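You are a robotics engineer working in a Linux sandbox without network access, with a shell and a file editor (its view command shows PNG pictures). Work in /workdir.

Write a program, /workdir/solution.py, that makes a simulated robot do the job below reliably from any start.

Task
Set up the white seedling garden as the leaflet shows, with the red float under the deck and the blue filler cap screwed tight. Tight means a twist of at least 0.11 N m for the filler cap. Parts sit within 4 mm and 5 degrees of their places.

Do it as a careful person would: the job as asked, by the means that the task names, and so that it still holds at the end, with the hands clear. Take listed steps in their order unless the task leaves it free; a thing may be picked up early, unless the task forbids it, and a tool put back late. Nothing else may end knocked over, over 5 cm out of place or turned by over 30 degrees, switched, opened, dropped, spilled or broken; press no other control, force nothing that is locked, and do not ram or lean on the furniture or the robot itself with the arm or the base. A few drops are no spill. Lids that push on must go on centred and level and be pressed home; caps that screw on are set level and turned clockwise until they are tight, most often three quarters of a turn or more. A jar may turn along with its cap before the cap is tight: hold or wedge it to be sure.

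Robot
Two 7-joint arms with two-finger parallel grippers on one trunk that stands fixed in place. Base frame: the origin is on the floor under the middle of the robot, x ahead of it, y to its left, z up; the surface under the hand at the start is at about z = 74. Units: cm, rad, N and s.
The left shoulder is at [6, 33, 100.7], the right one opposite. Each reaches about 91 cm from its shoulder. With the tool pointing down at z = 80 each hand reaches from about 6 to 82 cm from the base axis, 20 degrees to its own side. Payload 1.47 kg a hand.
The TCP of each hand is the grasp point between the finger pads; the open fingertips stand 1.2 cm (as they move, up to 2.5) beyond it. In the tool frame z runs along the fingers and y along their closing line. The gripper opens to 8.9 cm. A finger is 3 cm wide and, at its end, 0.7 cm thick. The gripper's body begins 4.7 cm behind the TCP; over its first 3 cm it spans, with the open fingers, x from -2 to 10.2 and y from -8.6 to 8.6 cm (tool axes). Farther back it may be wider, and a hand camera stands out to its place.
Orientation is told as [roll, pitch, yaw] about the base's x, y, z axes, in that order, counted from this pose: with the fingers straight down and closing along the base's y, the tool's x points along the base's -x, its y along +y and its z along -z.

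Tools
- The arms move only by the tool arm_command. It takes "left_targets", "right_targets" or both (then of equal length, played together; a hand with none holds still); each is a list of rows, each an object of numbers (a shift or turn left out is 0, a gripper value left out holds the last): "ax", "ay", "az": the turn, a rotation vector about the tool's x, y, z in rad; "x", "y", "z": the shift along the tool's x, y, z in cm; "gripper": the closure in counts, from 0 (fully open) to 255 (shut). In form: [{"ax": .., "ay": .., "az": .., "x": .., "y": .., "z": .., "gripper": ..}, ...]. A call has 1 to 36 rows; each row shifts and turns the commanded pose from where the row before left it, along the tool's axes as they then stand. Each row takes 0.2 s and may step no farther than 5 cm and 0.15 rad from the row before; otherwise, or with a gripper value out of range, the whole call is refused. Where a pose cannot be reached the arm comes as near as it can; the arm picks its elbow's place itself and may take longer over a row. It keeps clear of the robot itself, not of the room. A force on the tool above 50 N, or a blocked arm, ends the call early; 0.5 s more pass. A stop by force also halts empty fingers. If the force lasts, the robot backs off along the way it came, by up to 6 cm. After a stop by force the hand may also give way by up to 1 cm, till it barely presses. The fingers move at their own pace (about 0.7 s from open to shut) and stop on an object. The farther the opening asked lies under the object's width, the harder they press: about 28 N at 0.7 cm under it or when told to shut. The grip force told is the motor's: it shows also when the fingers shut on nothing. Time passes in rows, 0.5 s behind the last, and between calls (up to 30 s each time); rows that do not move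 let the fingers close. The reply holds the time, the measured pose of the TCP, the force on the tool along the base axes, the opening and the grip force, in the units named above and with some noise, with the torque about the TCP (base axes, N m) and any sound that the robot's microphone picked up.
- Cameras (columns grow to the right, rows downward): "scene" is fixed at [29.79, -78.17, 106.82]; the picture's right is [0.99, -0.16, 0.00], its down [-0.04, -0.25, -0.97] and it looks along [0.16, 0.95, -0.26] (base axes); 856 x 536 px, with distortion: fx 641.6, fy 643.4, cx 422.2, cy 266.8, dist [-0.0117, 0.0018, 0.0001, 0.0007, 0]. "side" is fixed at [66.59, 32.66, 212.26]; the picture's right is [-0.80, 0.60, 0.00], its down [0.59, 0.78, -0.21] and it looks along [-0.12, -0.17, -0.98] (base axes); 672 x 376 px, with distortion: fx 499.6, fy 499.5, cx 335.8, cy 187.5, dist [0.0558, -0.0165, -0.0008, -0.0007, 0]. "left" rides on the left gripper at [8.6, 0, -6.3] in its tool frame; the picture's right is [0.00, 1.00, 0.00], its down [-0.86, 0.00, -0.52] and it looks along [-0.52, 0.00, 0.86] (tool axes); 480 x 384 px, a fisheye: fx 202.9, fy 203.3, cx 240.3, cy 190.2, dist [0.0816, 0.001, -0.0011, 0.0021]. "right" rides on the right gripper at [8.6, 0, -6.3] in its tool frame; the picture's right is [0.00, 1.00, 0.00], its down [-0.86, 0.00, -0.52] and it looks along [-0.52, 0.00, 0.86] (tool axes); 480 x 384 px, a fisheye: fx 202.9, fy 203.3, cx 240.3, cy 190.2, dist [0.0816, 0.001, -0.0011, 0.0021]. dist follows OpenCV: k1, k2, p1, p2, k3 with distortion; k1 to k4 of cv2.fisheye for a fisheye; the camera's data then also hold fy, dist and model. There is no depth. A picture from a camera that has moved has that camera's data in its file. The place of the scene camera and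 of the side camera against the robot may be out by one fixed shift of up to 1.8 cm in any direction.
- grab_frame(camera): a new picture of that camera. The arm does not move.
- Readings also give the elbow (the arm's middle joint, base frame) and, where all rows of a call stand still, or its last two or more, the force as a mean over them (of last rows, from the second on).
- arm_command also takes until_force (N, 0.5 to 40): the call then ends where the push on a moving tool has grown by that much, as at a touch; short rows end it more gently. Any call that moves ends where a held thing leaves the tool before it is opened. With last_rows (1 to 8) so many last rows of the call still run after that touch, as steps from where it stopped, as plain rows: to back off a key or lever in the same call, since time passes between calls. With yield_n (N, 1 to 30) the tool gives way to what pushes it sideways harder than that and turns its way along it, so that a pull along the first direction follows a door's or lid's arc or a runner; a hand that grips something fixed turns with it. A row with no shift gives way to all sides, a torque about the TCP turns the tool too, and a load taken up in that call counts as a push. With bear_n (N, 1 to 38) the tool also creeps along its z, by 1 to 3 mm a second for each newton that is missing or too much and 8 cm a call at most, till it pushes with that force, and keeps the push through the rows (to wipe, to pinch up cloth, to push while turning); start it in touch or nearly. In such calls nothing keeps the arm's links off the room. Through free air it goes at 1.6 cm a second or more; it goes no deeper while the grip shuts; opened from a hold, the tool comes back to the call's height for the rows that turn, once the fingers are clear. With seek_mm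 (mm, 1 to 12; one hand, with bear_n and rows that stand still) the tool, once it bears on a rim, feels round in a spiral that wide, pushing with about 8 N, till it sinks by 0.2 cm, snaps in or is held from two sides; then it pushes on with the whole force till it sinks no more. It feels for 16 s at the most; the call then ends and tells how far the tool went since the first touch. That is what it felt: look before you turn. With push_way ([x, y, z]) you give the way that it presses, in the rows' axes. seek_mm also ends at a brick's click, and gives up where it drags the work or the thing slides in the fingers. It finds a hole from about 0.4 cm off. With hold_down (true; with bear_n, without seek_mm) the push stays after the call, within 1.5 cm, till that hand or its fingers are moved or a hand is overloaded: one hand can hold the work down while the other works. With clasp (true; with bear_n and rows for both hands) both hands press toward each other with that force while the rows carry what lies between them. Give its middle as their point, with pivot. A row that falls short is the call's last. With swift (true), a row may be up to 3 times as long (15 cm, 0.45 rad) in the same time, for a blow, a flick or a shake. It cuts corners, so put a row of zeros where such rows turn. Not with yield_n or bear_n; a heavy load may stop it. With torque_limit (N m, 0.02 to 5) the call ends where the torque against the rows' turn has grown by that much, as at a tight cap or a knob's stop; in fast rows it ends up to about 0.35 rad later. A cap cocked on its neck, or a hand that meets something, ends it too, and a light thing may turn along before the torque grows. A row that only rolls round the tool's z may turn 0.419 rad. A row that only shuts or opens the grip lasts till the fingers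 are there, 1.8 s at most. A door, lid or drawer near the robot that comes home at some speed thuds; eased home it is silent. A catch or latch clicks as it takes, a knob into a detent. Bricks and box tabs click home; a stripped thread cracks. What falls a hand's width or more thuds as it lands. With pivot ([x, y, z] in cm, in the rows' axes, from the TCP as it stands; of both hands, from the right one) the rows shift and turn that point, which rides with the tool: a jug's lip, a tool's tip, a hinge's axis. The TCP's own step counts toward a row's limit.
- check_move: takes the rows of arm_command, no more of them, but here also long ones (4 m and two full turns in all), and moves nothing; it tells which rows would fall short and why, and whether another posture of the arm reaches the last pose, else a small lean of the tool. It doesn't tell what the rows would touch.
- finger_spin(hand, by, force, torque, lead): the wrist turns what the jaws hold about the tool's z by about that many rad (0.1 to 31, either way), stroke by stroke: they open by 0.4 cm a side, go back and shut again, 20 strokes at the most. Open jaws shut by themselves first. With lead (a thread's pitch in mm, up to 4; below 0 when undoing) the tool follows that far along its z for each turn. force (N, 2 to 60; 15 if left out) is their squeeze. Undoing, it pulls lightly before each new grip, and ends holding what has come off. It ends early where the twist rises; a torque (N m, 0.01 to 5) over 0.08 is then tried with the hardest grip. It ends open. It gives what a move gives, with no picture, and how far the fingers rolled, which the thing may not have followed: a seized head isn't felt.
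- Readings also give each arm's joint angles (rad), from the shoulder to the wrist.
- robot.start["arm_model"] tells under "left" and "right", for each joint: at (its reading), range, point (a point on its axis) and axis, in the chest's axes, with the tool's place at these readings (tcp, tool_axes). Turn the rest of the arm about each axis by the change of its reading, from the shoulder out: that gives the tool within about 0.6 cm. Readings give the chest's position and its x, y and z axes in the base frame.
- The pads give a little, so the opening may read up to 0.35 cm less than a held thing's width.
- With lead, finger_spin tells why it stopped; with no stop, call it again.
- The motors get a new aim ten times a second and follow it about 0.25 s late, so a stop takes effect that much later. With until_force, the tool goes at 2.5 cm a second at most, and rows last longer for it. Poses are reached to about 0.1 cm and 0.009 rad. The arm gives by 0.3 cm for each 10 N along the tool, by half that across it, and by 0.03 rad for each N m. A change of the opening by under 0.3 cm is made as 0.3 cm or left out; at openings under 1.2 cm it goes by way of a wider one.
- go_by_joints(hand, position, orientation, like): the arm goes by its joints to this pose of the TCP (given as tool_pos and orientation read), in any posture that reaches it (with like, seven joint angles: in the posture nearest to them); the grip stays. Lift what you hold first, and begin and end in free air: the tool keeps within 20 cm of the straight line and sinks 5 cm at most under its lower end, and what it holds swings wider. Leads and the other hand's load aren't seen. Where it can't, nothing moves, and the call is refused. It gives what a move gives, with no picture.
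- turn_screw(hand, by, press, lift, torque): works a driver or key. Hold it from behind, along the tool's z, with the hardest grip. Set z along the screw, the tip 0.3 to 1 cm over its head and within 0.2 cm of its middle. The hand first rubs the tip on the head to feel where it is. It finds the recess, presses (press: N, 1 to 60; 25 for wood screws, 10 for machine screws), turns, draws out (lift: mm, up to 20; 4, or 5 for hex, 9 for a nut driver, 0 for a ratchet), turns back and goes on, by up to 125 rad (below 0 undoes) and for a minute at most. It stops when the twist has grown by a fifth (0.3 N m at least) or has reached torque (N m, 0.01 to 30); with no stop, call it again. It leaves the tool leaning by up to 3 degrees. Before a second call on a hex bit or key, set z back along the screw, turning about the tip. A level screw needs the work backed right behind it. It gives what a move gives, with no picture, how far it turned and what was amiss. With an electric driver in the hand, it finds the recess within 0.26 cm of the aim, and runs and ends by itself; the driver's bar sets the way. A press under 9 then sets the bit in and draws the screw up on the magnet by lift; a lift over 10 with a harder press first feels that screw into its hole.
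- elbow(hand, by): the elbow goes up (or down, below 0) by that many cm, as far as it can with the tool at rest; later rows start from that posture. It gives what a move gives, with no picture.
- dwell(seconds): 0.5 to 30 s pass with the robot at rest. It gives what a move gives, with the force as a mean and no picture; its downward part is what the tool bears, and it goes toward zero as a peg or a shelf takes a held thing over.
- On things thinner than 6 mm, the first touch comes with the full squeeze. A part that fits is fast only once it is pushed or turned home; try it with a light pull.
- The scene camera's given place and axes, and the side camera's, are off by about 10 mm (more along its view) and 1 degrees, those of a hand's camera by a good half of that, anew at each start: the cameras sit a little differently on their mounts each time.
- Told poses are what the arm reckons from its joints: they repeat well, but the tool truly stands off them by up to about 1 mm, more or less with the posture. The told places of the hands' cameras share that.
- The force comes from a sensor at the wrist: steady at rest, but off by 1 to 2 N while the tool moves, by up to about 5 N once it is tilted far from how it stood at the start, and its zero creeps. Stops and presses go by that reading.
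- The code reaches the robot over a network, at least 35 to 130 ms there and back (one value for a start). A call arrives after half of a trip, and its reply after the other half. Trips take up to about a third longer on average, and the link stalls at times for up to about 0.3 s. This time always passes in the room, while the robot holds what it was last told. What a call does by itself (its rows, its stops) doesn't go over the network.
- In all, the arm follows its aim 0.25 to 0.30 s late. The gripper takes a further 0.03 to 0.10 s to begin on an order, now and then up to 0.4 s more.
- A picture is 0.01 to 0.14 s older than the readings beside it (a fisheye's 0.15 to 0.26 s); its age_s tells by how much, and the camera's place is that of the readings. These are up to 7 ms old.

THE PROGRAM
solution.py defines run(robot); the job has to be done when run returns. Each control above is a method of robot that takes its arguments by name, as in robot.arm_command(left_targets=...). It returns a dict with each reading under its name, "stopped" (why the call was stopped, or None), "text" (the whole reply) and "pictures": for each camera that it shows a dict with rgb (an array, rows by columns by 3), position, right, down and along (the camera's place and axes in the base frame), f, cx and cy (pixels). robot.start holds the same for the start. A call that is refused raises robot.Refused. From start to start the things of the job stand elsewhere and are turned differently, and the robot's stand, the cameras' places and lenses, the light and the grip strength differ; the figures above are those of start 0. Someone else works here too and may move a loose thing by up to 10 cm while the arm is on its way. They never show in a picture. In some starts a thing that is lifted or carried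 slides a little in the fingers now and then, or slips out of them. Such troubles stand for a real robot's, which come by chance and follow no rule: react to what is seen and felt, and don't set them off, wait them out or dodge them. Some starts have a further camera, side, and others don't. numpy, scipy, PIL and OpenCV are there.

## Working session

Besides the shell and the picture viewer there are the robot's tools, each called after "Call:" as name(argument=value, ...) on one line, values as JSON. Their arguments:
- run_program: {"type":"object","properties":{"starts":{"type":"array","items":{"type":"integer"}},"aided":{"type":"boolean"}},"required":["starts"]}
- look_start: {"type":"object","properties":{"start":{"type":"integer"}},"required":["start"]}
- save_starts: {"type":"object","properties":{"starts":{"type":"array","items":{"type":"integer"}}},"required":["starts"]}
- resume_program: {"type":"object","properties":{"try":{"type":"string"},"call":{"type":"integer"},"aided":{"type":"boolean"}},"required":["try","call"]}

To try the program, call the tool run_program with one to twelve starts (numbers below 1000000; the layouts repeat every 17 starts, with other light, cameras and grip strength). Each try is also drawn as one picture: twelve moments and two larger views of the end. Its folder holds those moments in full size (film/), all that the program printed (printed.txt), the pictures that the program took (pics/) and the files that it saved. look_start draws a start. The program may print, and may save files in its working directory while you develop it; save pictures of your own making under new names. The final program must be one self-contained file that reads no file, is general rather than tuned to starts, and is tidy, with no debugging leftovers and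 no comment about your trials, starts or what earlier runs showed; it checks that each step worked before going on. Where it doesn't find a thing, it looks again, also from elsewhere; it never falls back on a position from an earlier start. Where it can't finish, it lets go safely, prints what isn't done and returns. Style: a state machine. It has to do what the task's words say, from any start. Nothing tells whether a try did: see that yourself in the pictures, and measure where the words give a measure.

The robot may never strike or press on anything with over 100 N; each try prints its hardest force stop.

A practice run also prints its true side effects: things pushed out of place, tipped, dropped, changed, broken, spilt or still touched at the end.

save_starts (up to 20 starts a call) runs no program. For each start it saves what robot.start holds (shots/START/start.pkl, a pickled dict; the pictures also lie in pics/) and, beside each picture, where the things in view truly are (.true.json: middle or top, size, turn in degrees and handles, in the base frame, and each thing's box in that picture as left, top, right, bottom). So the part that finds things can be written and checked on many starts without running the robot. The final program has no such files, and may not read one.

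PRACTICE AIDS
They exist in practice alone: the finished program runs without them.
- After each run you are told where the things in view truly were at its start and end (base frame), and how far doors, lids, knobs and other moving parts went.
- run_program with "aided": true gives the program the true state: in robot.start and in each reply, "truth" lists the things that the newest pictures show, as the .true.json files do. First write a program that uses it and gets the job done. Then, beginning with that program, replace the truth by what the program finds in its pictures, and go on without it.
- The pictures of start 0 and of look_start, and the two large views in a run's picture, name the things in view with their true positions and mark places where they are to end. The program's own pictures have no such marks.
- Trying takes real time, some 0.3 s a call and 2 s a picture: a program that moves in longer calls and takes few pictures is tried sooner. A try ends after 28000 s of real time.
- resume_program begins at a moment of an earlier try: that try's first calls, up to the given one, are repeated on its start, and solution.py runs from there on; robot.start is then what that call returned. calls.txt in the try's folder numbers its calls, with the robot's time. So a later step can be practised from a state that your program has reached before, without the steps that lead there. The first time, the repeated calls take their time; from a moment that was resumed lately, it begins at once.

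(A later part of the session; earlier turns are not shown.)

```bash
cd /workdir && cat src/e_*.py src/g_*.py
```

```text
# ---------------------------------------------------------------- the arms' geometry

FULL_OPENING, WRIST = 8.9, 24.7
ARM_MARGIN, HAND_MARGIN = 1.5, 0.1
ELBOW_OFFSETS = (0.0, -6.0, 6.0, -12.0, 12.0, -19.0, 19.0)


def fingertip(opening):
    """How far the fingertips stand beyond the TCP."""
    return np.sqrt(5.5 ** 2 - (opening / 2 - 0.9) ** 2) - 3.0


def finger_beads(opening):
    """Spheres (x, y, z, radius) for the fingers and their knuckles, in the tool frame."""
    tip, y = fingertip(opening), opening / 2
    rows = [(x, y + 0.35, tip - z, 0.4) for x in (-1.1, -0.4, 0.4, 1.1) for z in (0.35, 1.1)]
    rows += [(x, y + 0.7, tip - z, 0.75) for x in (-0.75, 0.75) for z in (2.2, 3.3, 4.4)]
    rows += [(0, y + 1.7, tip - 5.6, 1.5), (0, 4.0 + 0.72 * y, tip - 7.2, 1.6)]
    return np.vstack([rows, np.multiply(rows, (1, -1, 1, 1))])


PALM_BEADS = np.array(
    [(0, y, -7.1, 2.7) for y in (-2.9, 0, 2.9)] + [(0, y, -10.8, 3.2) for y in (-2.3, 2.3)]
    + [(0, y, -15, 3.9) for y in (-1.5, 1.5)]
    + [(-3.8, 0, -9.7, 2.7), (9.3, 0, -8.1, 2.4), (6.8, 0, -10, 1.1), (4.8, 0, -11.3, 1.1)])


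class Arm:
    """The kinematics and bulk of one arm, for many postures at once."""

    def __init__(self, start, side):
        model = start["arm_model"][side]
        chest = pose(start["chest position"], np.transpose(start["chest axes"]))
        self.sign = 1 if side == "left" else -1
        self.zero, self.limits = np.array(model["at"]), np.array(model["range"])
        self.points = carry(chest, model["point"])
        self.axes = unit(np.array(model["axis"]) @ chest[:3, :3].T)
        self.tip = chest @ pose(model["tcp"], turn(turn_of(np.transpose(model["tool_axes"]))))
        self.twists = np.zeros((7, 4, 4))
        self.twists[:, :3, :3] = np.cross(np.eye(3), self.axes[:, None])
        self.twists[:, :3, 3] = np.cross(self.points, self.axes)
        self.shoulder = shoulder = self.points[0]
        elbow, wrist = self.points[3], self.points[4]
        _, back, down, out, rear, across, _ = self.axes * self.sign
        self.bulk = [
            (0, shoulder - 6.5 * back, 5.5), (1, shoulder - 10 * down - 6.5 * back, 5.5),
            (1, shoulder - 19 * down, 5.0), (2, elbow - 3 * out, 5.0),
            (2, elbow - 3 * out + 7 * down, 5.0), (3, elbow + 7.5 * out, 6.3),
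            (3, wrist + 27 * rear + 7.5 * out, 5.8), (3, wrist + 27 * rear, 4.5),
            (3, wrist + 17 * rear, 4.3), (4, wrist + 7 * rear + 6 * across, 4.0),
            (4, wrist + 5.5 * across, 4.5), (4, wrist - 1.5 * across, 4.5),
            (6, carry(self.tip, (0, 0, -26)), 4.3), (6, carry(self.tip, (0, 0, -19)), 4.3)]

    def links(self, joints):
        """How each link has moved from the model's posture."""
        angles = (joints - self.zero)[..., None, None]
        links = np.eye(4) + np.sin(angles) * self.twists
        links += (1 - np.cos(angles)) * (self.twists @ self.twists)
        for k in range(1, 7):
            links[:, k] = links[:, k - 1] @ links[:, k]
        return links

    def tools(self, joints):
        return self.links(joints)[:, 6] @ self.tip

    def spheres(self, joints, hand):
        """The centres and radii of the arm's spheres, followed by those of the hand."""
        links = self.links(joints)
        centres = [links[:, k, :3, :3] @ centre + links[:, k, :3, 3] for k, centre, _ in self.bulk]
        held = carry(links[:, 6] @ self.tip, hand[:, :3])
        radii = np.r_[[radius + ARM_MARGIN for _, _, radius in self.bulk], hand[:, 3] + HAND_MARGIN]
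        return np.concatenate([np.stack(centres, axis=1), held], axis=1), radii

    def seeds(self, goals):
        """Elbow-up postures that point toward the goals."""
        away = goals[:, :3, 3] - WRIST * goals[:, :3, 2] - self.shoulder
        bearing = np.arctan2(away[:, 1], away[:, 0])
        reach = np.clip((norm(away) - 35) / 35, 0, 1)
        joints = np.tile([0.0, -0.4, 0.0, 2.2, 0.0, 1.3, 0.1], (len(goals), 1))
        joints[:, 0] = -self.sign * bearing
        return joints + reach[:, None] * np.array([0, 1.4, 0, -1.5, 0, -0.2, 0])

    def solve(self, goals, joints, offsets=None):
        """Postures that reach the goals from the given ones, and which of them do.

        With offsets, the elbow is drawn that far sideways out of the arm's upright plane.
        """
        joints = np.array(joints, float)
        sideways = unit(np.cross(UP, goals[:, :3, 3] - WRIST * goals[:, :3, 2] - self.shoulder))
        for count in range(10 if offsets is None else 22):
            links = self.links(joints)
            tools = links[:, 6] @ self.tip
            axes = np.einsum("nkij,kj->nki", links[..., :3, :3], self.axes)
            points = np.einsum("nkij,kj->nki", links[..., :3, :3], self.points) + links[..., :3, 3]
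            sine = np.cross(tools[:, :3, :3], goals[:, :3, :3], axis=1).sum(axis=2) / 2
            cosine = (np.sum(tools[:, :3, :3] * goals[:, :3, :3], axis=(1, 2)) - 1) / 2
            error = np.zeros((len(goals), 7))
            slope = np.zeros((len(goals), 7, 7))
            error[:, :3] = (goals - tools)[:, :3, 3] / 30
            error[:, 3:6] = unit(sine) * np.arctan2(norm(sine), cosine)[:, None]
            slope[..., :3] = np.cross(axes, tools[:, None, :3, 3] - points) / 30
            slope[..., 3:6] = axes
            if offsets is not None and count < 15:
                swing = np.cross(axes[:, :3], points[:, 3:4] - points[:, :3])
                slope[:, :3, 6] = np.einsum("nki,ni->nk", swing, sideways) / 120
                error[:, 6] = (offsets - np.sum((points[:, 3] - self.shoulder) * sideways, 1)) / 120
            damping = (2e-4 + 0.03 * norm(error[:, :6]))[:, None, None] * np.eye(7)
            step = np.linalg.solve(slope @ slope.swapaxes(1, 2) + damping, slope @ error[..., None])
            joints += step[..., 0] / np.maximum(1, np.abs(step[:, :6]).max(axis=1) / 0.5)
        if offsets is not None:
            joints[:, 6] = wrap(joints[:, 6])
        return joints, (norm(error[:, :6]) < 2e-3) & (self.slack(joints) > 0.12)

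    def slack(self, joints):
        """How far the postures are from a joint's limit, a straight elbow or a locked shoulder.

        Near that lock, a small move of the tool swings the elbow far out.
        """
        room = np.minimum(joints - self.limits[:, 0], self.limits[:, 1] - joints).min(axis=1)
        lock = np.hypot(joints[:, 1], np.cos(joints[:, 2]))
        return np.min([room, joints[:, 3] - 0.58, lock - 0.3], axis=0)


# ---------------------------------------------------------------- moving a hand

CAMERA_SPOT, CAMERA_LEAN = np.array([8.65, 0.0, -6.3]), 0.544
CAMERA_SIGHT = turn((0, -CAMERA_LEAN, 0)) @ UP
GRIP_COUNTS = ((0.0, 0.6, 1.2, 2.6, 4.68, 6.81, 8.89), (255, 240, 220, 180, 120, 60, 0))
MOST_ROWS, GIVE, LOOKING_OPENING = 36, 0.06, 8.0
SLANT_CHOICES, SLANT_COSTS = np.array([0, -0.25, 0.2, -0.5]), (0, 0.2, 0.4, 3)
JOINT_REACH = np.array([1, 1, 1, 1, 0.5, 0.5, 0.2])
# Things of no known kind stand no higher than this.
CLUTTER = TABLE + 7.2


def rows_between(start, goal, step=4.0):
    """The rows of arm_command that lead straight from one pose to another."""
    spin = turn_of(inverse(start) @ goal)
    shift = start[:3, :3].T @ (goal - start)[:3, 3]
    count = min(int(max(norm(shift) / step, norm(spin) / 0.13)) + 1, MOST_ROWS)
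    values = [np.r_[turn(-spin * k / count) @ shift, spin] / count for k in range(count)]
    return [dict(zip(("x", "y", "z", "ax", "ay", "az"), row.tolist())) for row in values]


class Hand:
    """One arm with its gripper and camera."""

    def __init__(self, room, side):
        self.room, self.side, self.riders = room, side, []
        self.arm = Arm(room.readings, side)
        self.home, self.aim, self.trail = self.joints, self.frame, [self.joints]
        self.correction, self.doubt, self.wood = np.eye(4), 0.8, np.zeros(3)

    def reading(self, name):
        return np.array(self.room.readings[f"{self.side}_{name}"], float)

    @property
    def other(self):
        return self.room.hands[self.side == "left"]

    @property
    def frame(self):
        rotation = Rotation.from_euler("xyz", self.reading("orientation")).as_matrix()
        return pose(self.reading("tool_pos"), rotation @ TOOL_DOWN)

    @property
    def joints(self):
        return self.reading("joint angles")

    @property
    def opening(self):
        return float(self.reading("gripper_width"))

    @property
    def grips(self):
        """Whether the fingers press on something."""
        return self.opening > 0.15 and self.reading("grip_force") > 5

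    def beads(self, opening=None):
        return np.vstack([PALM_BEADS, finger_beads(self.opening if opening is None else opening)])

    def solids(self, joints):
        centres, radii = self.arm.spheres(joints[None], self.beads()[::2])
        return [peg(r, z - r, z + r, x, y) for (x, y, z), r in zip(centres[0], radii)]

    # Planning

    def gaps(self, joints, obstacles, spheres):
        """How far each sphere of the arm and hand keeps from the obstacles, in each posture."""
        centres, radii = self.arm.spheres(joints, spheres)
        gaps = obstacles.distance(centres) - radii
        own = len(self.arm.bulk)
        trunk = Bodies([peg(9, 0, self.arm.shoulder[2] + 6, *self.arm.shoulder[:2])])
        gaps[:, own:] = np.minimum(gaps[:, own:], trunk.distance(centres[:, own:]) - radii[own:])
        return gaps

    def postures(self, strokes, obstacles, spheres):
        """For each stroke, a row of tool poses, the cost and first posture of its best way."""
        strokes, ways = np.asarray(strokes), len(ELBOW_OFFSETS)
        goals, offsets = np.repeat(strokes, ways, axis=0), np.tile(ELBOW_OFFSETS, len(strokes))
        near = norm(strokes[..., :3, 3] - WRIST * strokes[..., :3, 2] - self.arm.shoulder) < 72.5
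        lowest = strokes[:, np.argmin(strokes[0, :, 2, 3])]
        clear = obstacles.distance(carry(lowest, spheres[:, :3])) > spheres[:, 3]
        alive = np.flatnonzero(np.repeat(near.all(axis=1) & clear.all(axis=1), ways))
        costs, first = 0.02 * np.abs(offsets), self.arm.seeds(goals[:, 0])
        joints, own = first[alive], len(self.arm.bulk)
        for k in range(goals.shape[1]):
            if not len(alive):
                break
            joints, good = self.arm.solve(goals[alive, k], joints, None if k else offsets[alive])
            if not k:
                first[alive] = joints
                costs[alive] += 0.04 * np.abs(joints - self.joints).sum(axis=1)
            gaps = self.gaps(joints, obstacles, spheres)
            cramped = np.maximum(1 - gaps[:, :own].min(axis=1) / 4, 0) ** 2
            cramped += np.maximum(1 - gaps[:, own:].min(axis=1) / 1.0, 0) ** 2
            cramped += np.maximum(1 - self.arm.slack(joints) / 0.5, 0) ** 2
            cramped += np.maximum(1 - np.abs(joints[:, 5]) / 0.4, 0) ** 2
            costs[alive] += 3 * cramped / goals.shape[1]
            good &= gaps.min(axis=1) > 0
            alive, joints = alive[good], joints[good]
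        costs[np.setdiff1d(np.arange(len(costs)), alive)] = np.inf
        best = np.argmin(costs.reshape(-1, ways), axis=1) + ways * np.arange(len(strokes))
        return costs[best], first[best]

    def swing_room(self, centre, sense, spheres, obstacles):
        """How far the tool can turn about the upright line through a point, up to half a turn."""
        joints, about = self.joints[None], pose(centre)
        for angle in sense * np.arange(1, 22) * 0.15:
            goal = about @ upright(0, 0, 0, angle) @ inverse(about) @ self.frame
            joints, good = self.arm.solve(goal[None], joints)
            if not good[0] or self.gaps(joints, obstacles, spheres).min() < 0:
                break
        return angle - sense * 0.15

    def lifted(self, joints):
        """Postures with the tool raised, and drawn in a little where the arm is stretched."""
        tool = self.arm.tools(joints[None])[0]
        inward = (self.arm.shoulder - tool[:3, 3]) * (1, 1, 0)
        inward = unit(inward) * np.clip((norm(inward) - 55) / 40, 0, 0.4)
        found = []
        for height in (4, 8, 13, 19, 26):
            goal = pose(height * (UP + inward * (height > 4))) @ tool
            (joints,), (good,) = self.arm.solve(goal[None], joints[None])
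            found += [joints] * bool(good)
        return found

    def detours(self, start, goal):
        """High postures between two others, with the elbow in all its places, and the way back."""
        middle = self.arm.tools((start + goal)[None] / 2)[0]
        spots = [(*middle[:2, 3], middle[2, 3] + 8), (42, 20 * self.arm.sign, TABLE + 40)]
        tools = np.repeat([pose(spot, middle[:3, :3]) for spot in spots], len(ELBOW_OFFSETS), 0)
        joints, _ = self.arm.solve(tools, self.arm.seeds(tools), np.tile(ELBOW_OFFSETS, 2))
        joints[:, 6] = (start[6] + goal[6]) / 2
        return [*joints[self.arm.slack(joints) > 0.12], *self.trail[-5:-1] * (not self.riders)]

    def leg(self, start, goal):
        """Postures from one to another; with a load they keep it level and on a straight line."""
        ends = self.arm.tools(np.array([start, goal]))
        count = int(norm((ends[1] - ends[0])[:3, 3]) / 12 + np.abs(goal - start)[:6].max()) + 1
        shares = np.linspace(0, 1, 1 + (count if self.riders else 1))[:, None]
        joints = start + shares * (goal - start)
        if len(joints) > 2:
            tools, wanted = self.arm.tools(joints), ends[0] + shares[..., None] * (ends[1] - ends[0])
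            for tool, between in zip(tools, wanted):
                upward = tool[:3, :3] @ unit(between[2, :3])
                tool[:] = pose(between[:3, 3], turn(np.cross(upward, UP)) @ tool[:3, :3])
            solved, good = self.arm.solve(tools[1:-1], joints[1:-1])
            joints[1:-1][good] = solved[good]
        return joints

    def sweep(self, postures):
        """The postures that the arm passes; None if the tool would stray or sag on the way."""
        passed = []
        for start, goal in zip(postures, postures[1:]):
            shares = np.linspace(0, 1, 4 + int(np.abs(goal - start) @ JOINT_REACH / 0.04))[:, None]
            passed.append(start + shares * (goal - start))
            path = self.arm.tools(passed[-1])[:, :3, 3]
            if (norm(path - path[0] - shares * (path[-1] - path[0])).max() > 15
                    or path[:, 2].min() < min(path[0, 2], path[-1, 2]) - 3.5):
                return None
        return np.vstack(passed)

    def route(self, goal):
        """The postures to stop at on the way to a goal posture."""
        start, spheres = self.joints, self.beads()
        for load in self.riders:
            spheres = np.vstack([spheres, beads(load.solids(self.frame))])
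        near, wide = self.room.obstacles(self), self.room.obstacles(self, floor=CLUTTER)
        ends = self.gaps(np.array([start, goal]), near, spheres)
        wanted = np.r_[np.zeros(len(self.arm.bulk)), np.full(len(spheres), 1.2)]
        sides = [[start] + self.lifted(start), [goal] + self.lifted(goal), self.detours(start, goal)]
        nodes = np.vstack(sides)
        side = np.repeat([0, 1, 2], [len(postures) for postures in sides])
        spans = np.abs(nodes[:, None] - nodes) @ JOINT_REACH
        places = self.arm.tools(nodes)[:, :3, 3]
        lengths, last, legs = spans + 0.3, len(sides[0]), {}

        def passable(a, b):
            legs[a, b] = self.leg(nodes[a], nodes[b])
            joints = self.sweep(legs[a, b])
            short = norm((places[a] - places[b])[:2]) < 4 and spans[a, b] < 0.3
            local = short or side[a] == side[b] < 2
            allowed = np.min([wanted] + [ends[k] - 0.3 for k in {side[a], side[b]} - {2}
                                         if local or {a, b} & {0, last}], axis=0)
            return joints is not None and (self.gaps(joints, near if local else wide, spheres) > allowed).all()

        while True:
            _, before = dijkstra(lengths, indices=last, return_predecessors=True)
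            stops = [0]
            while stops[-1] not in (last, -9999):
                stops.append(before[stops[-1]])
            if stops[-1] != last:
                raise Unreachable(f"the {self.side} arm has no clear way")
            for a, b in zip(stops, stops[1:]):
                if (a, b) not in legs and not passable(a, b):
                    lengths[a, b] = lengths[b, a] = np.inf
                    break
            else:
                return np.vstack([legs[pair][1:] for pair in zip(stops, stops[1:])])

    # Acting

    def travel(self, goal):
        """Go to a posture through free air."""
        for joints in self.route(goal):
            tool = self.arm.tools(joints[None])[0]
            angles = Rotation.from_matrix(tool[:3, :3] @ TOOL_DOWN).as_euler("xyz")
            stopped = self.room.call("go_by_joints", hand=self.side, position=tool[:3, 3].tolist(),
                                     orientation=angles.tolist(), like=joints.tolist())
            self.aim = tool
            self.trail.append(joints)
            if stopped or self.riders and not self.grips:
                raise Setback(f"the {self.side} arm was stopped, or lost its load, on its way")

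    def command(self, rows, **options):
        """Play rows; tells why they were cut short, if they were."""
        stopped = self.room.call("arm_command", **{self.side + "_targets": rows}, **options)
        if stopped or "bear_n" in options:
            self.aim = self.frame
        return stopped

    def shift(self, goal, step=4.0, **options):
        """Move the tool straight to a pose."""
        miss = inverse(self.frame) @ self.aim
        start = self.aim if norm(miss[:3, 3]) + 20 * norm(turn_of(miss)) < 0.25 else self.frame
        self.aim = goal
        return self.command(rows_between(start, goal, step), **options)

    def swing(self, centre, angle, step, **options):
        """Turn the tool about the upright line through a point."""
        count = min(int(abs(angle) / step) + 1, MOST_ROWS)
        row = dict(zip(("ax", "ay", "az"), (self.frame[2, :3] * angle / count).tolist()))
        pivot = carry(inverse(self.frame), centre).tolist()
        self.aim = upright(*centre, angle) @ pose(-centre) @ self.aim
        return self.command([row] * count, pivot=pivot, **options)

    def bearing(self, force):
        """The options that make the tool push straight down with a force."""
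        return {"bear_n": force, "push_way": (-self.frame[2, :3]).tolist()}

    def twist(self, centre):
        """The mean torque on the tool about the upright line through a point."""
        self.room.call("dwell", seconds=0.5)
        lever = (self.frame[:3, 3] - centre) / 100
        return (self.reading("torque") + np.cross(lever, self.reading("wrist_force")))[2]

    def press(self, force, **options):
        self.command([{"z": 0.0}] * 4, **self.bearing(force), **options)

    def ease(self):
        """Take the strain of a push off the arm, so that it won't sink when the fingers open."""
        self.command(rows_between(self.frame, raised(self.frame, GIVE * self.reading("wrist_force")[2])))
        self.aim = self.frame

    def set_opening(self, opening):
        self.command([{"gripper": int(round(np.interp(opening, *GRIP_COUNTS)))}])

    def picture(self):
        self.room.call("dwell", seconds=0.5)
        return View(self, self.room.robot.grab_frame(camera=self.side)["pictures"][self.side])

    def look_at(self, point, distance, bearing, slant):
        """Take a picture of a point, looking along about this bearing and this far off upright."""
        tools = []
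        for heading, lean in product(bearing + np.array([0, -0.3, 0.3]), slant + SLANT_CHOICES):
            rotation = turn(heading * UP) @ turn((0, CAMERA_LEAN - lean, 0)) @ TOOL_DOWN
            tools.append([pose(point - rotation @ (CAMERA_SPOT + distance * CAMERA_SIGHT), rotation)])
        obstacles = self.room.obstacles(self, floor=CLUTTER)
        costs, joints = self.postures(tools, obstacles, self.beads(FULL_OPENING) + (0, 0, 0, 1.5))
        scenery = opaque(self.room.scenery())
        costs += [4 * scenery.hide(carry(tool, CAMERA_SPOT), point)[0] for tool, in tools]
        costs += np.tile(SLANT_COSTS, 3)
        if np.isinf(costs.min()):
            raise Unreachable(f"the {self.side} camera can't be brought into place")
        self.travel(joints[np.argmin(costs)])
        if self.opening < LOOKING_OPENING - 0.3:
            self.set_opening(LOOKING_OPENING)
        return self.picture()

    def look_round(self, point, distance, bearings, slant=0.55):
        """Pictures of a point from each of the bearings that the hand can take."""
        views = []
        for bearing in bearings:
            with suppress(Unreachable):
                views.append(self.look_at(np.array(point), distance, bearing, slant))
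        return views

    def rest(self):
        """Go out of the other hand's way."""
        y = min(32, self.room.wall - 22) if self.side == "left" else -46
        if norm(self.frame[:3, 3] - (30, y, 114)) > 2:
            tools = [[upright(30, y, 114, yaw) @ pose(rotation=TOOL_DOWN)] for yaw in range(6)]
            costs, joints = self.postures(tools, self.room.obstacles(self), self.beads())
            self.travel(joints[np.argmin(costs)])
        self.home = self.joints
```

```bash
cd /workdir && cat src/i_*.py; cat a6.py; cat dev/log.py
```

```text
# ---------------------------------------------------------------- the leaflet's steps

# A part goes to its seat on the part of an earlier step, its base. It comes in from lead above
# the seat. It is pressed home with push, after feeling round by seek if it lands on a rim. Where
# the fingers don't fit it is let go at drop above the seat, and from up to fall if it has slid.
# A long part hides its base from the hand's camera.
Step = namedtuple("Step", "name kind base seat lead push seek drop fall long",
                  defaults=(0, 0, 0, 0, False))
PLACES = ("at the float's end", "in the middle", "at the cap's end")


def in_holes(kind, z, lead, **options):
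    return [Step(f"{kind.name} {place}", kind, "deck", pose((x, HOLE_Y, z)), lead, **options)
            for place, x in zip(PLACES, HOLE_XS)]


STAGES = [
    [Step("float", FLOAT, "tank", pose((STEM_X, HOLE_Y, FLOOR)), 1.7, drop=0.1, fall=1.5)],
    [Step("deck", DECK, "tank", pose((0, 0, LEDGE)), 2.7, push=6, long=True)],
    [Step("filler cap", CAP, "deck", pose((NECK_X, HOLE_Y, 0.65)), 1.6, push=7, seek=4, drop=0.7)],
    in_holes(CUP, PLATE - 3.75, 3.75, drop=0.8, fall=3.0),
    in_holes(PLUG, PLATE - 3.35, 4.6, drop=0.7, fall=6.0),
    in_holes(DOME, PLATE + 0.4, 3.0, push=7, seek=4),
    [Step(kind.name, kind, "deck", upright(x, RAIL_Y, 0.7, np.pi / 2), 1.2, push=5)
     for kind, x in zip(MARKERS, HOLE_XS)],
    [Step(f"post {place}", POST, "tank", pose((x, 0, 3.0)), 3.5, push=8, seek=4)
     for place, x in zip(PLACES[::2], (-SOCKET_X, SOCKET_X))],
    [Step("lamp bar", BAR, "tank", pose((0, 0, 18.3)), 1.7, push=8, seek=4, long=True)]]


def aside(kind, seat):
    """A step of no stage, that puts a part down so that it can be gripped anew."""
    return Step(kind.name, kind, None, seat, 0, drop=0.1, fall=5.0)


def places_aside(room, part):
    """Steps that stand or lay the part on a free spot of the table, the steadier way first."""
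    kind, steps = part.kind, []
    for lean in (0, LYING)[:len(kind.leans)] if 0 in kind.leans else (LYING, 0):
        model = Thing(kind, resting(kind, lean, TABLE))
        rest = pose(model.middle * (-1, -1, 0)) @ model.frame
        for x, y, _ in room.free_spots(part, norm((model.outline - model.middle)[:, :2]).max()):
            steps += [aside(kind, pose((x, y, 0)) @ spin @ rest) for spin in spins(4 if lean else 1)]
    return steps


# ---------------------------------------------------------------- choosing a grip

# A tool that is tilted about its closing line reaches farther, and can stand a lying part up.
# Above zero the camera is on top.
TILTS = (0.0, 0.15, -0.15, 0.3, -0.3, 0.38, -0.38, 0.45, -0.45, 0.52, 0.6, 0.69, 0.78, 0.9)
RIGHTING_TILTS = (0.0, 0.3, -0.3, 0.6, -0.6, 0.8, 1.0, 1.15)
# To press on a part: the tool's tilt, and how far from their middle the shut fingers touch it.
PRESSES = [(0, 1.1), (0, -1.1)] + [(tilt, 1.3 * np.sign(tilt)) for tilt in TILTS]
PICK_RISE, RELEASE_ROOM, SLIDES = 9.0, 0.8, (5.0, 10.0, 16.0)
LEANING, TOPPLED = 0.12, 0.6

# hold is the tool's pose in the part's frame. With a slide, the part is only drawn so far. Once
# a plan is under way, the hand may come closer to things by leeway than it was planned to.
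Plan = namedtuple("Plan", "part step hand grip hold slide leeway", defaults=(None, 0))
# A straight way down to a part, or a seat, at frame; joints is the posture at its top.
Way = namedtuple("Way", "cost frame joints")


def hold_of(grip, tilt):
    """The tool's pose with the fingers' lowest corner at the grip's point."""
    level = unit(np.cross(grip.closing, UP))
    heading = np.c_[level, grip.closing, np.cross(level, grip.closing)]
    rotation = heading @ turn((0, tilt, 0)) @ TOOL_DOWN
    tip = grip.point + heading @ (-0.85 * np.sin(tilt), 0, 1.5 * abs(np.sin(tilt)))
    return pose(tip - fingertip(grip.width) * rotation[:, 2], rotation)


def holds_for(part):
    """The costs, grips and holds with which a part can be taken as it stands, leans or lies."""
    lean = lean_of(part.frame)
    holds = [(3 * abs(tilt) + grip.cost, grip, hold_of(grip, tilt))
             for tilt in TILTS for grip in part.kind.grips if lean < TOPPLED]
    for grip in part.kind.pinches if lean > LEANING else []:
        waist, closing = carry(part.frame, grip.point), part.frame[:3, :3] @ grip.closing
        deep = np.clip(waist[2] - part.floor - 0.25, -0.1, 1.2)
        for depth, sign, tilt in product({deep, min(deep, 0.3)}, (1, -1), RIGHTING_TILTS):
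            if abs(closing[2]) < 0.55:
                point = part.middle if tilt and part.lies_flat else waist
                pinch = grip._replace(point=point - depth * UP, closing=sign * closing)
                hold = inverse(part.frame) @ hold_of(pinch, tilt)
                slant = 1.5 * np.arccos(np.clip(-hold[2, 2], -1, 1)) ** 2 + 2 * max(0, -hold[2, 0])
                holds.append((grip.cost + 2 * (deep - depth + 1) + abs(tilt) + slant, grip, hold))
    return sorted(holds, key=lambda option: option[0])


def descent(rise):
    return np.outer((1, 0.6, 0.3, 0), rise * UP)


def best_way(plan, frames, path, openings, obstacles):
    """The best of the frames, all alike, at which the hand can follow a path with its hold.

    On the neck, the cap needs a little room to turn anticlockwise and much to turn clockwise.
    """
    strokes = [[pose(offset) @ frame @ plan.hold for offset in path] for frame in frames]
    spheres = np.vstack([PALM_BEADS] + [finger_beads(opening) for opening in openings])
    costs, joints = plan.hand.postures(strokes, obstacles, spheres - (0, 0, 0, plan.leeway))
    if plan.part.kind is CAP and frames[0][2, 3] > TABLE + LEDGE:
        free = np.cumprod([np.roll(np.isfinite(costs), k) for k in range(-1, 9)], axis=0)
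        costs += np.where(free[3], 0.4 * np.sum(free == 0, axis=0), np.inf)
    best = np.argmin(costs)
    return Way(costs[best], frames[best], joints[best])


def likenesses(kind, frame):
    """The frames at which a thing looks the same to a hand that comes from above."""
    return [frame @ spin for spin in spins(kind.places if abs(frame[2, 2]) > np.cos(TOPPLED) else 1)]


def way_to_part(plan, obstacles):
    path = descent(PICK_RISE)
    if plan.slide is not None:
        path = np.vstack([path, plan.slide / 2, plan.slide + path[::-2]])
    frames = likenesses(plan.part.kind, plan.part.frame)
    return best_way(plan, frames, path, (plan.grip.opening, plan.grip.width), obstacles)


def way_to_seat(plan, obstacles):
    step, seat = plan.step, plan.hand.room.seat_of(plan.step)
    rise = max(step.lead + 3, step.drop + 2, TABLE + RIM + 3 - seat[2, 3]) - step.drop
    frames = likenesses(step.kind, raised(seat, step.drop))
    return best_way(plan, frames, descent(rise), [plan.grip.width + RELEASE_ROOM], obstacles)


def plan_for(room, part, step):
    """The hand and hold that serve best both to take the part and to seat it, or None."""
    if step.base and 0 in part.kind.leans and lean_of(part.frame) > TOPPLED:
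        return None
    best, least = None, np.inf
    obstacles = {hand: room.obstacles(hand, [part], later=True) for hand in room.hands}
    for (cost, grip, hold), hand in product(holds_for(part), room.hands):
        plan = Plan(part, step, hand, grip, hold)
        cost += max(0, -hand.arm.sign * part.frame[1, 3]) / 20
        for way in (way_to_part, way_to_seat):
            cost += way(plan, obstacles[hand]).cost if cost + 0.5 < least else np.inf
        if cost < least:
            best, least = plan, cost
    return best


def plan_from(frame, room, part, steps):
    """Whether the part could be taken to one of the steps' seats if it were at the frame."""
    start, part.frame = part.frame, frame
    found = any(plan_for(room, part, step) for step in steps)
    part.frame = start
    return found


def plan_to_slide(room, part, helps):
    """A plan to slide a part over the table, under the shut fingers, to a frame that helps."""
    start, outline = part.frame, part.outline[::5]
    others = Bodies(room.scenery([part]) + [block(2 * room.top[0, 0] + 4, 400, 0, 300)])
    obstacles = {hand: room.obstacles(hand, [part], later=True) for hand in room.hands}
    top = np.r_[part.middle[:2], outline[:, 2].max()]
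    headings = [upright(0, 0, 0, yaw_of(start)) @ spin for spin in spins(4)]
    for length, bearing in product(SLIDES, np.pi + np.array([0, -0.5, 0.5, -1, 1, -1.6, 1.6])):
        slide, best, least = length * turn(bearing * UP)[:, 0], None, np.inf
        gaps = others.distance(outline + np.linspace(0, slide, int(4 * length))[:, None]).min(axis=1)
        if gaps.min() < min(gaps[0], 0.5) - 0.2 or not helps(pose(slide) @ start):
            continue
        for hand, (tilt, corner), heading in product(room.hands, PRESSES, headings):
            grip = Grip(top - corner * heading[:3, 0], heading[:3, 1], 0, 0)
            plan = Plan(part, None, hand, grip, inverse(start) @ hold_of(grip, tilt), slide)
            cost = 3 * abs(tilt) + abs(corner)
            cost += way_to_part(plan, obstacles[hand]).cost if cost < least else np.inf
            if cost < least:
                best, least = plan, cost
        if best:
            return best
    return None


def plan_to_draw(room, part, steps):
    """A plan to slide a flat or fallen part to where it can be taken, or None."""
    if (part.kind in (CAP, BAR) or lean_of(part.frame) > TOPPLED) and part.floor < TABLE + 0.3:
        return plan_to_slide(room, part, lambda frame: plan_from(frame, room, part, steps))
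    return None


def plan_to_clear(room, part):
    """A plan to slide the lamp bar away from a part that lies close by it, or None."""
    def is_clear(frame):
        return Bodies(placed(frame, BAR.solids)).distance(part.outline).min() > 5

    for bar in room.things:
        if bar.kind is BAR and bar is not part and not bar.base and not is_clear(bar.frame):
            return plan_to_slide(room, bar, is_clear)
    return None


def plans_for(room, options):
    """Plans, or None in their stead, for pairs of a step and a part; the most direct come first."""
    yield from (plan_for(room, part, step) for step, part in options)
    yield from (plan_to_draw(room, part, [step]) for step, part in options)
    for step, part in options:
        asides = places_aside(room, part)
        for plan in filter(None, (plan_for(room, part, target) for target in asides)):
            righted = [other for other in asides if lean_of(other.seat) < lean_of(plan.step.seat) - 1]
            if plan_from(plan.step.seat, room, part, [step] + righted * (0 in part.kind.leans)):
                yield plan
        yield plan_to_draw(room, part, asides)
        yield plan_to_clear(room, part)
"""shares of the stage-end and final checks"""
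import glob,re,collections,numpy as np,sys
D=collections.defaultdict(list)
for f in sorted(sum((glob.glob(f'runs/{r}_*/trace.txt') for r in sys.argv[1:]),[])):
    T=open(f).read(); B=re.split(r'\n(?=\[\d+\] [A-Z])',T); checks=[b for b in B if re.match(r'\[\d+\] CHECK',b)]
    for b in checks:
        tail=b.split('fit tank')[-1]; n=b.count('  pic'); F=re.findall(r'fit (.*?) (\d\.\d\d) (\d+) d',tail); final='lamp bar' in tail and 'dome' in tail
        for (name,s,h),(_,s2,_) in zip(F[::2],F[1::2]): D[name.split()[-1],'final' if final else 'multi' if n>1 else 'one'].append((float(s),float(s2),f[8:17]))
for k,v in sorted(D.items()):
    s=np.array([a for a,_,_ in v]); print(k,len(v),np.percentile(s,[0,2,10,50]).round(2),[(a,b,c[-3:]) for a,b,c in sorted(v)[:3]])
import pickle, os, traceback, time, io, base64, zlib
np.set_printoptions(precision=2, suppress=True, linewidth=200)
LOG, SNAPS, DEV = [], {}, {'job': None, 'stop': None}
_trace = open('trace.txt', 'w')
def note(*a): print(*a, file=_trace, flush=True)
def six(f): return np.r_[f[:3, 3], np.degrees(turn_of(f))]
KINDS = {k.name: k for k in [TANK, DECK, FLOAT, CAP, CUP, PLUG, DOME, POST, BAR, RACK, STAND, SHEET] + MARKERS}
def room_state(room):
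    ix = lambda b: None if b is None else b.side if isinstance(b, Hand) else room.things.index(b) if b in room.things else None
    return dict(things=[(t.name, ix(t.base), t.local if ix(t.base) is not None else t.frame) for t in room.things], top=room.top,
                hands=[(h.correction, h.doubt, h.wood, h.home) for h in room.hands])
def set_room(room, s):
    room.things = [Thing(KINDS[n]) for n, _, _ in s['things']]; room.top = s['top']; room.unknown = []; room.missing = {}; room.placed = {}; room.tank = next((t for t in room.things if t.kind is TANK), None)
    for h, (h.correction, h.doubt, h.wood, h.home) in zip(room.hands, s['hands']): h.riders = []
    for t, (_, b, local) in zip(room.things, s['things']):
        t.mount(None if b is None else getattr(room, b) if isinstance(b, str) else room.things[b], local)
def plain(r): return {k: v for k, v in r.items() if k not in ('pictures', 'text')}
class _P(pickle.Pickler):
    def persistent_id(s, o):
        if isinstance(o, type) and globals().get(o.__name__) is o: return 'class ' + o.__name__
        if isinstance(o, Kind): return 'kind ' + o.name
        if isinstance(o, Hand): return 'hand ' + o.side
        if isinstance(o, View): return 'none -'
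def snapshot(job):
    room = job.room; f = io.BytesIO()
    _P(f).dump(({k: v for k, v in vars(job).items() if k not in ('room', 'views')}, {k: v for k, v in vars(room).items() if k not in ('robot', 'readings', 'left', 'right', 'hands')},
                [{k: v for k, v in vars(h).items() if k not in ('room', 'arm')} for h in room.hands]))
    return dict(blob=f.getvalue(), start=DEV['start'], readings=plain(room.readings))
def restore(robot, s):
    DEV['start'] = s['start']
    room = Room.__new__(Room); room.robot, room.readings = robot, s['start']
    room.left, room.right = room.hands = [Hand(room, side) for side in HANDS]
    room.readings = {**s['readings'], 'stopped': None}
    class U(pickle.Unpickler):
        def persistent_load(s, i):
            a, b = i.split(' ', 1)
            return globals()[b] if a == 'class' else KINDS[b] if a == 'kind' else getattr(room, b) if a == 'hand' else None
    j, r, hs = U(io.BytesIO(s['blob'])).load()
    job = Job.__new__(Job); job.room, job.views = room, []; vars(job).update(j); vars(room).update(r)
    for h, d in zip(room.hands, hs): vars(h).update(d)
    if 'placed' in j: room.placed = j['placed']
    return job
class Counted:
    def __init__(s, robot): s.r, s.n, s.start, s.Refused = robot, 0, robot.start, robot.Refused
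    def __getattr__(s, name):
        def f(**a):
            s.n += 1
            r = getattr(s.r, name)(**a)
            if name == 'grab_frame': DEV['truth'] = r.get('truth')
            return r
        return f
_view_init = View.__init__
def _logged(self, hand, picture):
    _view_init(self, hand, picture)
    self.number = len(LOG)
    LOG.append((hand.side, plain(hand.room.readings), dict(picture, truth=DEV.get('truth')), room_state(hand.room)))
    note(f'  pic {self.number}')
View.__init__ = _logged
_call = Room.call
def _told(self, control, **a):
    t = self.readings['time_s']; s = _call(self, control, **a); r = self.readings
    side = a.get('hand') or ('left' if 'left_targets' in a else 'right')
    if control == 'go_by_joints':
        note(f"  go {side} {np.array(a['position'])} q {np.array(r[side+'_joint angles'])} dq {np.abs(np.array(r[side+'_joint angles'])-a['like']).max():.2f} dp {norm(np.array(r[side+'_tool_pos'])-a['position']):.2f} w {r[side+'_gripper_width']} {r['time_s']-t:.1f}s {s or ''}")
    elif control == 'dwell' and DEV.get('state') == 'tighten' and r[DEV['job'].hand.side + '_torque'][2] > 0.05:
        note('  dwell', r[DEV['job'].hand.side + '_wrist_force'], r[DEV['job'].hand.side + '_torque'])
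    elif control != 'dwell':
        o = {k: v for k, v in a.items() if not k.endswith('targets') and k not in ('push_way', 'pivot')}
        note(f"  {control[:3]} {o or ''} {r[side+'_tool_pos']} m{(getattr(self, side).frame - getattr(self, side).aim)[:3, 3]} F {r[side+'_wrist_force']} T {r[side+'_torque']} w {r[side+'_gripper_width']} g {r[side+'_grip_force']} el {np.array(r[side+'_elbow'])[1]} {r['time_s']-t:.1f}s {(s or '')[:17] + (s or '')[28:90]}".replace(', ', ','))
    extra = [(k, v) for k, v in r.items() if k not in ('pictures', 'text', 'stopped', 'time_s', 'truth') and not k.startswith(('left', 'right', 'chest', 'stopped'))]
    if extra and extra != DEV.get('extra'): note('     !', extra)
    DEV['extra'] = extra
    if any('leant' in k for k, _ in extra): _print('LEANT', extra[0][0])
    if DEV.get('text'): note(r['text'])
    return s
Room.call = _told
TRUE = {'tank': ('tank', 3.5), 'deck': ('deck', 1.1), 'float': ('float', 4.1), 'net cup': ('cup', 2.5), 'plug': ('plug', 2.6), 'dome': ('dome', 2.3), 'post': ('post', 8.5), 'marker': ('marker', 2.3)}
def error(thing, frame):
    k = TRUE.get(thing.name if 'marker' not in thing.name else 'marker'); T = DEV.get('truth')
    if not k or not T: return ''
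    T = T['things'] if isinstance(T, dict) else T
    e = [carry(frame, (0, 0, k[1])) - t['centre'] for t in T if k[0] in t['name']]
    return f' e {min(e, key=norm).round(1)}' if e and min(map(norm, e)) < 4 else ''
_fit = fit
def fit(thing, views, others, spread, pivot=None, alone=False):
    m = _fit(thing, views, others, spread, pivot, alone)
    if DEV['job'] and DEV.get('state') not in ('survey', 'search') and not DEV.get('quiet') and not (np.ndim(spread) == 1 and spread[0] == 0.05):
        p = thing.frame if pivot is None else pivot
        d = inverse(p) @ m.frame @ inverse(thing.frame) @ p
        note(f"    fit {thing.name} {m.share:.2f} {m.hits:.0f} d {six(d)}{error(thing, m.frame)}")
    return m
_fit_from = fit_from
def fit_from(frames, thing, views, others, spread, pivot=None):
    DEV['quiet'] = True; m = _fit_from(frames, thing, views, others, spread, pivot); DEV['quiet'] = False
    p = thing.frame if pivot is None else pivot
    note(f"    best {thing.name} {m.share:.2f} {m.hits:.0f} d {six(inverse(p) @ m.frame @ inverse(thing.frame) @ p)} lean {lean_of(m.frame):.2f}{error(thing, m.frame)}")
    return m
_find = Room.find
def find(self, thing, views, area, rest=STANDING, **o):
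    r = _find(self, thing, views, area, rest, **o)
    if r: note(f"    find {thing.name} lean {lean_of(rest):.1f} z {rest[2, 3]:.0f}", *[f"{m.weight:.0f}{m.frame[:2, 3].round(1)}" for m in sorted(r, key=lambda m: -m.weight)[:3]])
    return r
Room.find = find
_seated = Room.is_seated
def is_seated(self, part, views):
    r = _seated(self, part, views)
    if not r: note('    DOUBT', part.name, len(views))
    return r
Room.is_seated = is_seated
_pin = Room.pin_down
def pin_down(self, thing, views):
    r = _pin(self, thing, views); note('    PIN', thing.name, r, thing.middle, f'lean {lean_of(thing.frame):.2f}', error(thing, thing.frame)); return r
Room.pin_down = pin_down
_print = print
def print(*a, **k):
    if not k: _print('SAY', *a, file=_trace, flush=True)
    _print(*a, **k) if k or not str(a[0]).startswith('Setback') and len(str(a[0])) < 60 else None
def dump():
    pickle.dump(LOG, open('log.pkl', 'wb')); pickle.dump(SNAPS, open('snaps.pkl', 'wb'))
def traced(name):
    inner = getattr(Job, name)
    def state(job):
        n = job.room.robot.n + DEV.get('offset', 0); DEV['state'] = name
        SNAPS[n, name] = snapshot(job)
        if DEV['stop'] and DEV['stop'](job, name): return None
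        o = f"[{n}] {name.upper()} t={job.room.readings['time_s']:.0f}"
        if name == 'approach': o += f" {(job.step or job.part).name} {job.part.frame[:2,3]} {job.hand.side} tilt {lean_of(job.plan.hold @ pose(rotation=TOOL_DOWN)):.2f}{'' if not job.step or job.step.base else ' ASIDE'}{'' if job.plan.slide is None else ' DRAW'}"
        if name in ('release', 'tighten'): o += f" off {six(inverse(job.room.seat_of(job.step)) @ job.part.frame)}"
        note(o)
        return inner(job)
    state.__name__ = name
    setattr(Job, name, state)
for _n in 'survey choose approach grasp carry aim seat tighten release check search recover examine put_down draw finish'.split():
    if hasattr(Job, _n): traced(_n)
RESUME = None
def run(robot):
    robot = Counted(robot); t0 = time.process_time()
    try:
        if RESUME:
            (DEV['offset'], name), s = pickle.loads(zlib.decompress(base64.b64decode(RESUME))); job = restore(robot, s)
        else:
            DEV['start'] = plain(robot.start); job = Job(robot); name = 'survey'
        DEV['job'] = job
        job.run(getattr(job, name))
    except Exception:
        traceback.print_exc()
    note('cpu', time.process_time() - t0)
    dump()
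```

```bash
cd /workdir && grep -n "DOUBT\|SAY" runs/039_*146*/trace.txt | head -20; n=$(grep -n "DOUBT dome" runs/039_*146*/trace.txt | tail -1 | cut -d: -f1); sed -n "$((n-30)),$((n+60))p" runs/039_*146*/trace.txt | cut -c1-170; cat t9.py
```

```text
256:SAY Setback: the net cup isn't where it was
494:SAY Setback: the plug seems to have slid in the fingers
1034:    DOUBT dome 3
1049:SAY Setback: the dome isn't in its seat
1090:SAY No hand has a way to take the dome from where it seems to be.
1162:SAY No hand has a way to take the dome from where it seems to be.
1204:SAY No hand has a way to take the dome from where it seems to be.
1234:SAY No hand has a way to take the dome from where it seems to be.
1340:SAY No hand has a way to take the dome from where it seems to be.
1378:SAY Setback: the dome isn't where it was
1381:SAY Not done: dome in the middle
  go right [ 62.8  -11.16 100.89] q [ 0.41  0.47 -0.05  1.28  0.02  1.38  1.79] dq 0.05 dp 0.11 w 4.19 1.8s 
[750] AIM t=1078
  pic 154
    fit lamp bar 0.81 67 d [-0.    0.06  0.14 -0.37 -0.06 -0.01]
  arm {'until_force': 4.0} [62.77,-11.12,98.76] m[-0.08  0.03  0.03] F [0.0,0.6,-2.0] T [-0.08,0.0,0.0] w 4.19 g 27.4 el -26.1 1.5s 
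  pic 155
    fit lamp bar 0.86 139 d [-0.    0.06  0.13 -0.36 -0.02 -0.02]
  arm {'until_force': 4.0} [62.76,-11.13,98.77] m[-0.09  0.02  0.05] F [0.0,0.6,-1.9] T [-0.08,-0.01,0.0] w 4.19 g 27.2 el -26.1 0.9s 
[756] SEAT t=1082
  arm {'until_force': 4.0} [62.9,-11.13,96.28] m[0.05 0.02 0.36] F [-0.5,0.5,-0.4] T [-0.06,-0.05,0.0] w 4.19 g 27.7 el -25.99 3.8s stopped in row 15d): the force on the 
  arm {'bear_n': 8} [62.94,-11.11,96.28] m[0.04 0.02 0.  ] F [-0.6,0.7,6.0] T [-0.22,0.0,-0.03] w 4.19 g 27.9 el -25.99 1.4s 
  arm  [62.79,-11.14,96.27] m[-0.15 -0.03 -0.01] F [-0.4,0.5,2.8] T [-0.15,-0.02,-0.01] w 4.19 g 27.9 el -26.11 0.8s 
[759] RELEASE t=1088 off [ -0.02  -0.05  -0.05   0.03  -0.34 179.89]
  arm  [62.78,-11.14,96.27] m[-0.01  0.    0.  ] F [-0.1,0.5,-0.2] T [-0.08,-0.02,0.0] w 5.05 g 0.0 el -26.1 2.6s 
  arm  [62.9,-11.18,103.01] m[ 0.12 -0.04 -0.26] F [-0.1,0.6,-0.3] T [-0.08,-0.02,-0.01] w 5.05 g 0.0 el -26.1 1.4s 
[761] CHECK t=1092
  pic 156
    fit tank 0.84 283 d [ 0.01 -0.    0.    0.    0.   -0.11]
  go right [52.49 -5.99 98.27] q [ 0.54  0.12  0.07  1.89 -0.27  1.02 -1.93] dq 0.13 dp 0.04 w 5.05 5.3s 
  arm  [52.49,-5.96,98.25] m[-0.    0.03 -0.02] F [-0.3,0.4,-0.4] T [-0.05,-0.06,-0.01] w 7.92 g 0.0 el -28.1 1.1s 
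  pic 157
  go right [ 54.22 -18.92  98.27] q [ 0.35 -0.06 -0.11  2.13  0.15  0.84  2.56] dq 0.07 dp 0.03 w 7.92 5.9s 
  pic 158
    fit tank 0.57 886 d [ 0.01  0.04  0.    0.    0.   -0.01]
    fit float 0.77 61 d [-0.01 -0.09 -0.11  0.81 -0.06 -0.  ]
    fit float 0.86 64 d [-0.02 -0.02 -0.28  2.13 -0.85 -0.  ]
    fit dome 0.43 74 d [ 0.01 -0.02 -0.01  0.25  0.28 -0.  ]
    fit dome 0.46 68 d [ 0.17 -0.29 -0.33 -3.62 -4.28 -0.  ]
    fit dome 0.36 63 d [-0.07 -0.09 -0.12  0.07  0.07  0.  ]
    fit dome 0.36 68 d [ 0.34 -0.05  0.07  6.91  3.04 -0.  ]
    DOUBT dome 3
    fit dome 0.43 74 d [ 0.06 -0.06 -0.05  0.23  0.09  0.  ]
    fit dome 0.38 59 d [ 0.05 -0.49 -0.16  2.13  0.48  0.  ]
    fit green marker 0.72 114 d [-0.01  0.    0.02 -0.33  0.47 -0.32]
    fit green marker 0.71 116 d [-0.06 -0.01  0.03 -2.26  2.09 -2.93]
    fit purple marker 0.78 123 d [ 0.   -0.06 -0.01 -0.04  0.63 -0.07]
    fit purple marker 0.79 126 d [-0.04 -0.08 -0.06 -0.58  3.43 -0.93]
    fit yellow marker 0.73 115 d [ 0.01 -0.06 -0.01  0.12  0.34 -0.22]
    fit yellow marker 0.74 117 d [-0.01 -0.07 -0.07  0.09  2.27 -1.04]
    fit post 0.82 59 d [ 0.01  0.01  0.    0.04 -0.01 -0.  ]
    fit post 0.85 61 d [ 0.04 -0.06 -0.    1.46  0.49 -0.  ]
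    fit post 0.87 50 d [-0.04  0.01  0.    0.04  0.13 -0.  ]
    fit post 0.89 51 d [-0.01  0.14  0.    0.37  0.17 -0.  ]
    fit lamp bar 0.48 238 d [-0.04 -0.02  0.09  0.03 -0.04 -0.01]
    fit lamp bar 0.48 240 d [-0.04 -0.01  0.11  0.95 -0.07 -0.02]
SAY Setback: the dome isn't in its seat
[770] RECOVER t=1108
[770] CHOOSE t=1108
[770] SEARCH t=1108
  go right [62.13 -8.43 98.28] q [ 0.31  0.57  0.02  1.22  0.22  1.44 -1.91] dq 0.01 dp 0.03 w 7.95 6.8s 
  pic 159
  go right [ 54.94 -11.56 100.74] q [-0.4   0.29  0.93  1.69 -0.24  1.27 -2.62] dq 0.01 dp 0.05 w 7.92 2.0s 
  go right [ 54.94 -11.56  96.74] q [-0.39  0.32  0.91  1.78 -0.27  1.17 -2.6 ] dq 0.01 dp 0.09 w 7.92 0.9s 
  pic 160
  go right [ 54.94 -11.49 109.7 ] q [-0.33  0.3   0.92  1.42 -0.24  1.53 -2.63] dq 0.01 dp 0.05 w 7.92 1.3s 
  go right [ 63.35 -14.1   98.28] q [ 0.41  0.6  -0.01  1.15 -0.2   1.53  2.2 ] dq 0.01 dp 0.05 w 7.95 6.2s 
  pic 161
    best dome 0.53 65 d [ 0.21  0.6   1.79  0.72  0.65 -0.  ] lean 0.02
    find dome lean 0.0 z 74 26[ 51.2 -49.2] 16[ 65. -29.] 7[84.  44.9]
    find dome lean 1.6 z 77 11[ 78.8 -27.8] 8[97.7 22.9] 8[84.7 43.4]
    find dome lean 3.1 z 79 6[ 75.8 -31.9] 3[80.6 13.2] 1[ 51.4 -48.4]
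    find dome lean 0.0 z 80 15[ 67.8 -27.5]
    find dome lean 1.6 z 83 20[63.7  2. ] 19[ 65.4 -25.5] 11[60.9  2.6]
    find dome lean 3.1 z 85 7[ 67.  -27.8] 7[ 69.5 -14.4]
  go right [ 61.41 -32.01 101.86] q [ 0.03  0.32  0.04  1.47 -0.11  1.42  0.22] dq 0.04 dp 0.03 w 7.95 8.1s 
  go right [ 51.44 -46.42  88.76] q [-0.34  0.11  0.06  2.15 -0.01  0.89 -1.77] dq 0.06 dp 0.04 w 7.95 3.0s 
  pic 162
  go right [ 45.8  -44.05  87.23] q [-1.15  0.25  0.96  2.1  -0.26  1.2  -2.  ] dq 0.04 dp 0.15 w 7.95 2.0s 
  go right [ 48.98 -47.54  88.76] q [-1.74  0.75  1.6   2.17 -0.85  1.16 -2.21] dq 0.01 dp 0.04 w 7.92 1.6s 
  pic 163
  go right [ 45.8  -44.05  87.23] q [-1.15  0.26  0.96  2.1  -0.27  1.2  -2.  ] dq 0.04 dp 0.05 w 7.92 1.7s 
  go right [ 49.61 -51.52  88.76] q [-0.55  0.11  0.15  2.15 -0.02  0.88  1.8 ] dq 0.14 dp 0.06 w 7.92 5.0s 
  pic 164
    best dome 0.44 207 d [-0.11 -0.31 -0.42  4.2   5.46  0.  ] lean 0.12
    best dome 0.42 196 d [-0.02  0.49  0.43 -4.2  -5.46  0.01] lean 0.00
    PIN dome False [ 51.32 -49.21  76.25] lean 0.00 
  go right [ 30. -46. 114.] q [-0.51 -0.65  0.01  2.11  0.    1.68  1.64] dq 0.01 dp 0.04 w 7.92 4.8s 
  go left [63.37  8.84 94.63] q [0.32 0.52 0.01 1.41 0.21 1.19 1.62] dq 0.01 dp 0.08 w 7.95 5.0s 
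  pic 165
  go left [ 62.06   9.42 102.72] q [0.31 0.45 0.01 1.29 0.2  1.38 1.65] dq 0.00 dp 0.08 w 7.95 1.2s 
  go left [58.55  7.39 94.63] q [ 1.1   0.35 -0.75  1.81  0.4   0.91  2.54] dq 0.03 dp 0.08 w 7.95 1.8s 
  pic 166
    best dome 0.50 99 d [   2.9    -1.5     0.92   32.04   27.01 -128.97] lean 1.32
    best dome 0.51 138 d [  0.11   0.14   2.35  30.09 125.09 -11.29] lean 1.57
    PIN dome True [64.07  5.91 82.93] lean 1.57 
[801] CHOOSE t=1168
SAY No hand has a way to take the dome from where it seems to be.
[801] CHOOSE t=1168
[801] SEARCH t=1168
  go left [60.25 14.15 96.74] q [ 0.34  0.35 -0.01  1.59  0.01  1.2   2.34] dq 0.01 dp 0.03 w 7.95 6.3s 
  pic 167
"""t9.py half run_start:pic:name[:n] ... zoomed overlays from several runs (name '-' = whole picture; half may be given per item as :hN)"""
from show import *
ims=[]; C={}; labels=[]
for a in sys.argv[2:]:
    run,i,name,*o=a.split(':'); run=run.replace('_','_start'); half=next((float(x[1:]) for x in o if x[0]=='h'),float(sys.argv[1]))
    if run not in C: C[run]=load(run)
    L,S,room=C[run]; v=at(L,room,int(i)); labels.append(a[4:])
    if name=='-': ims.append(cv2.resize(whole(v,room,'n' not in o)[:,72:648],(400,400),interpolation=cv2.INTER_AREA)); continue
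    t=min([t for t in room.things if t.name.startswith(name)],key=lambda t:norm(t.frame[:3,3]-v.hand.frame[:3,3])); P=carry(t.frame,np.vstack([e.points for e in t.kind.edges]).mean(0))
    ims.append(overlay(v,[t],P,half,400,room.scenery(t.group()),1.2,'n' not in o))
lib.grid(ims,min(4,len(ims)),'v/a.png',labels)
```

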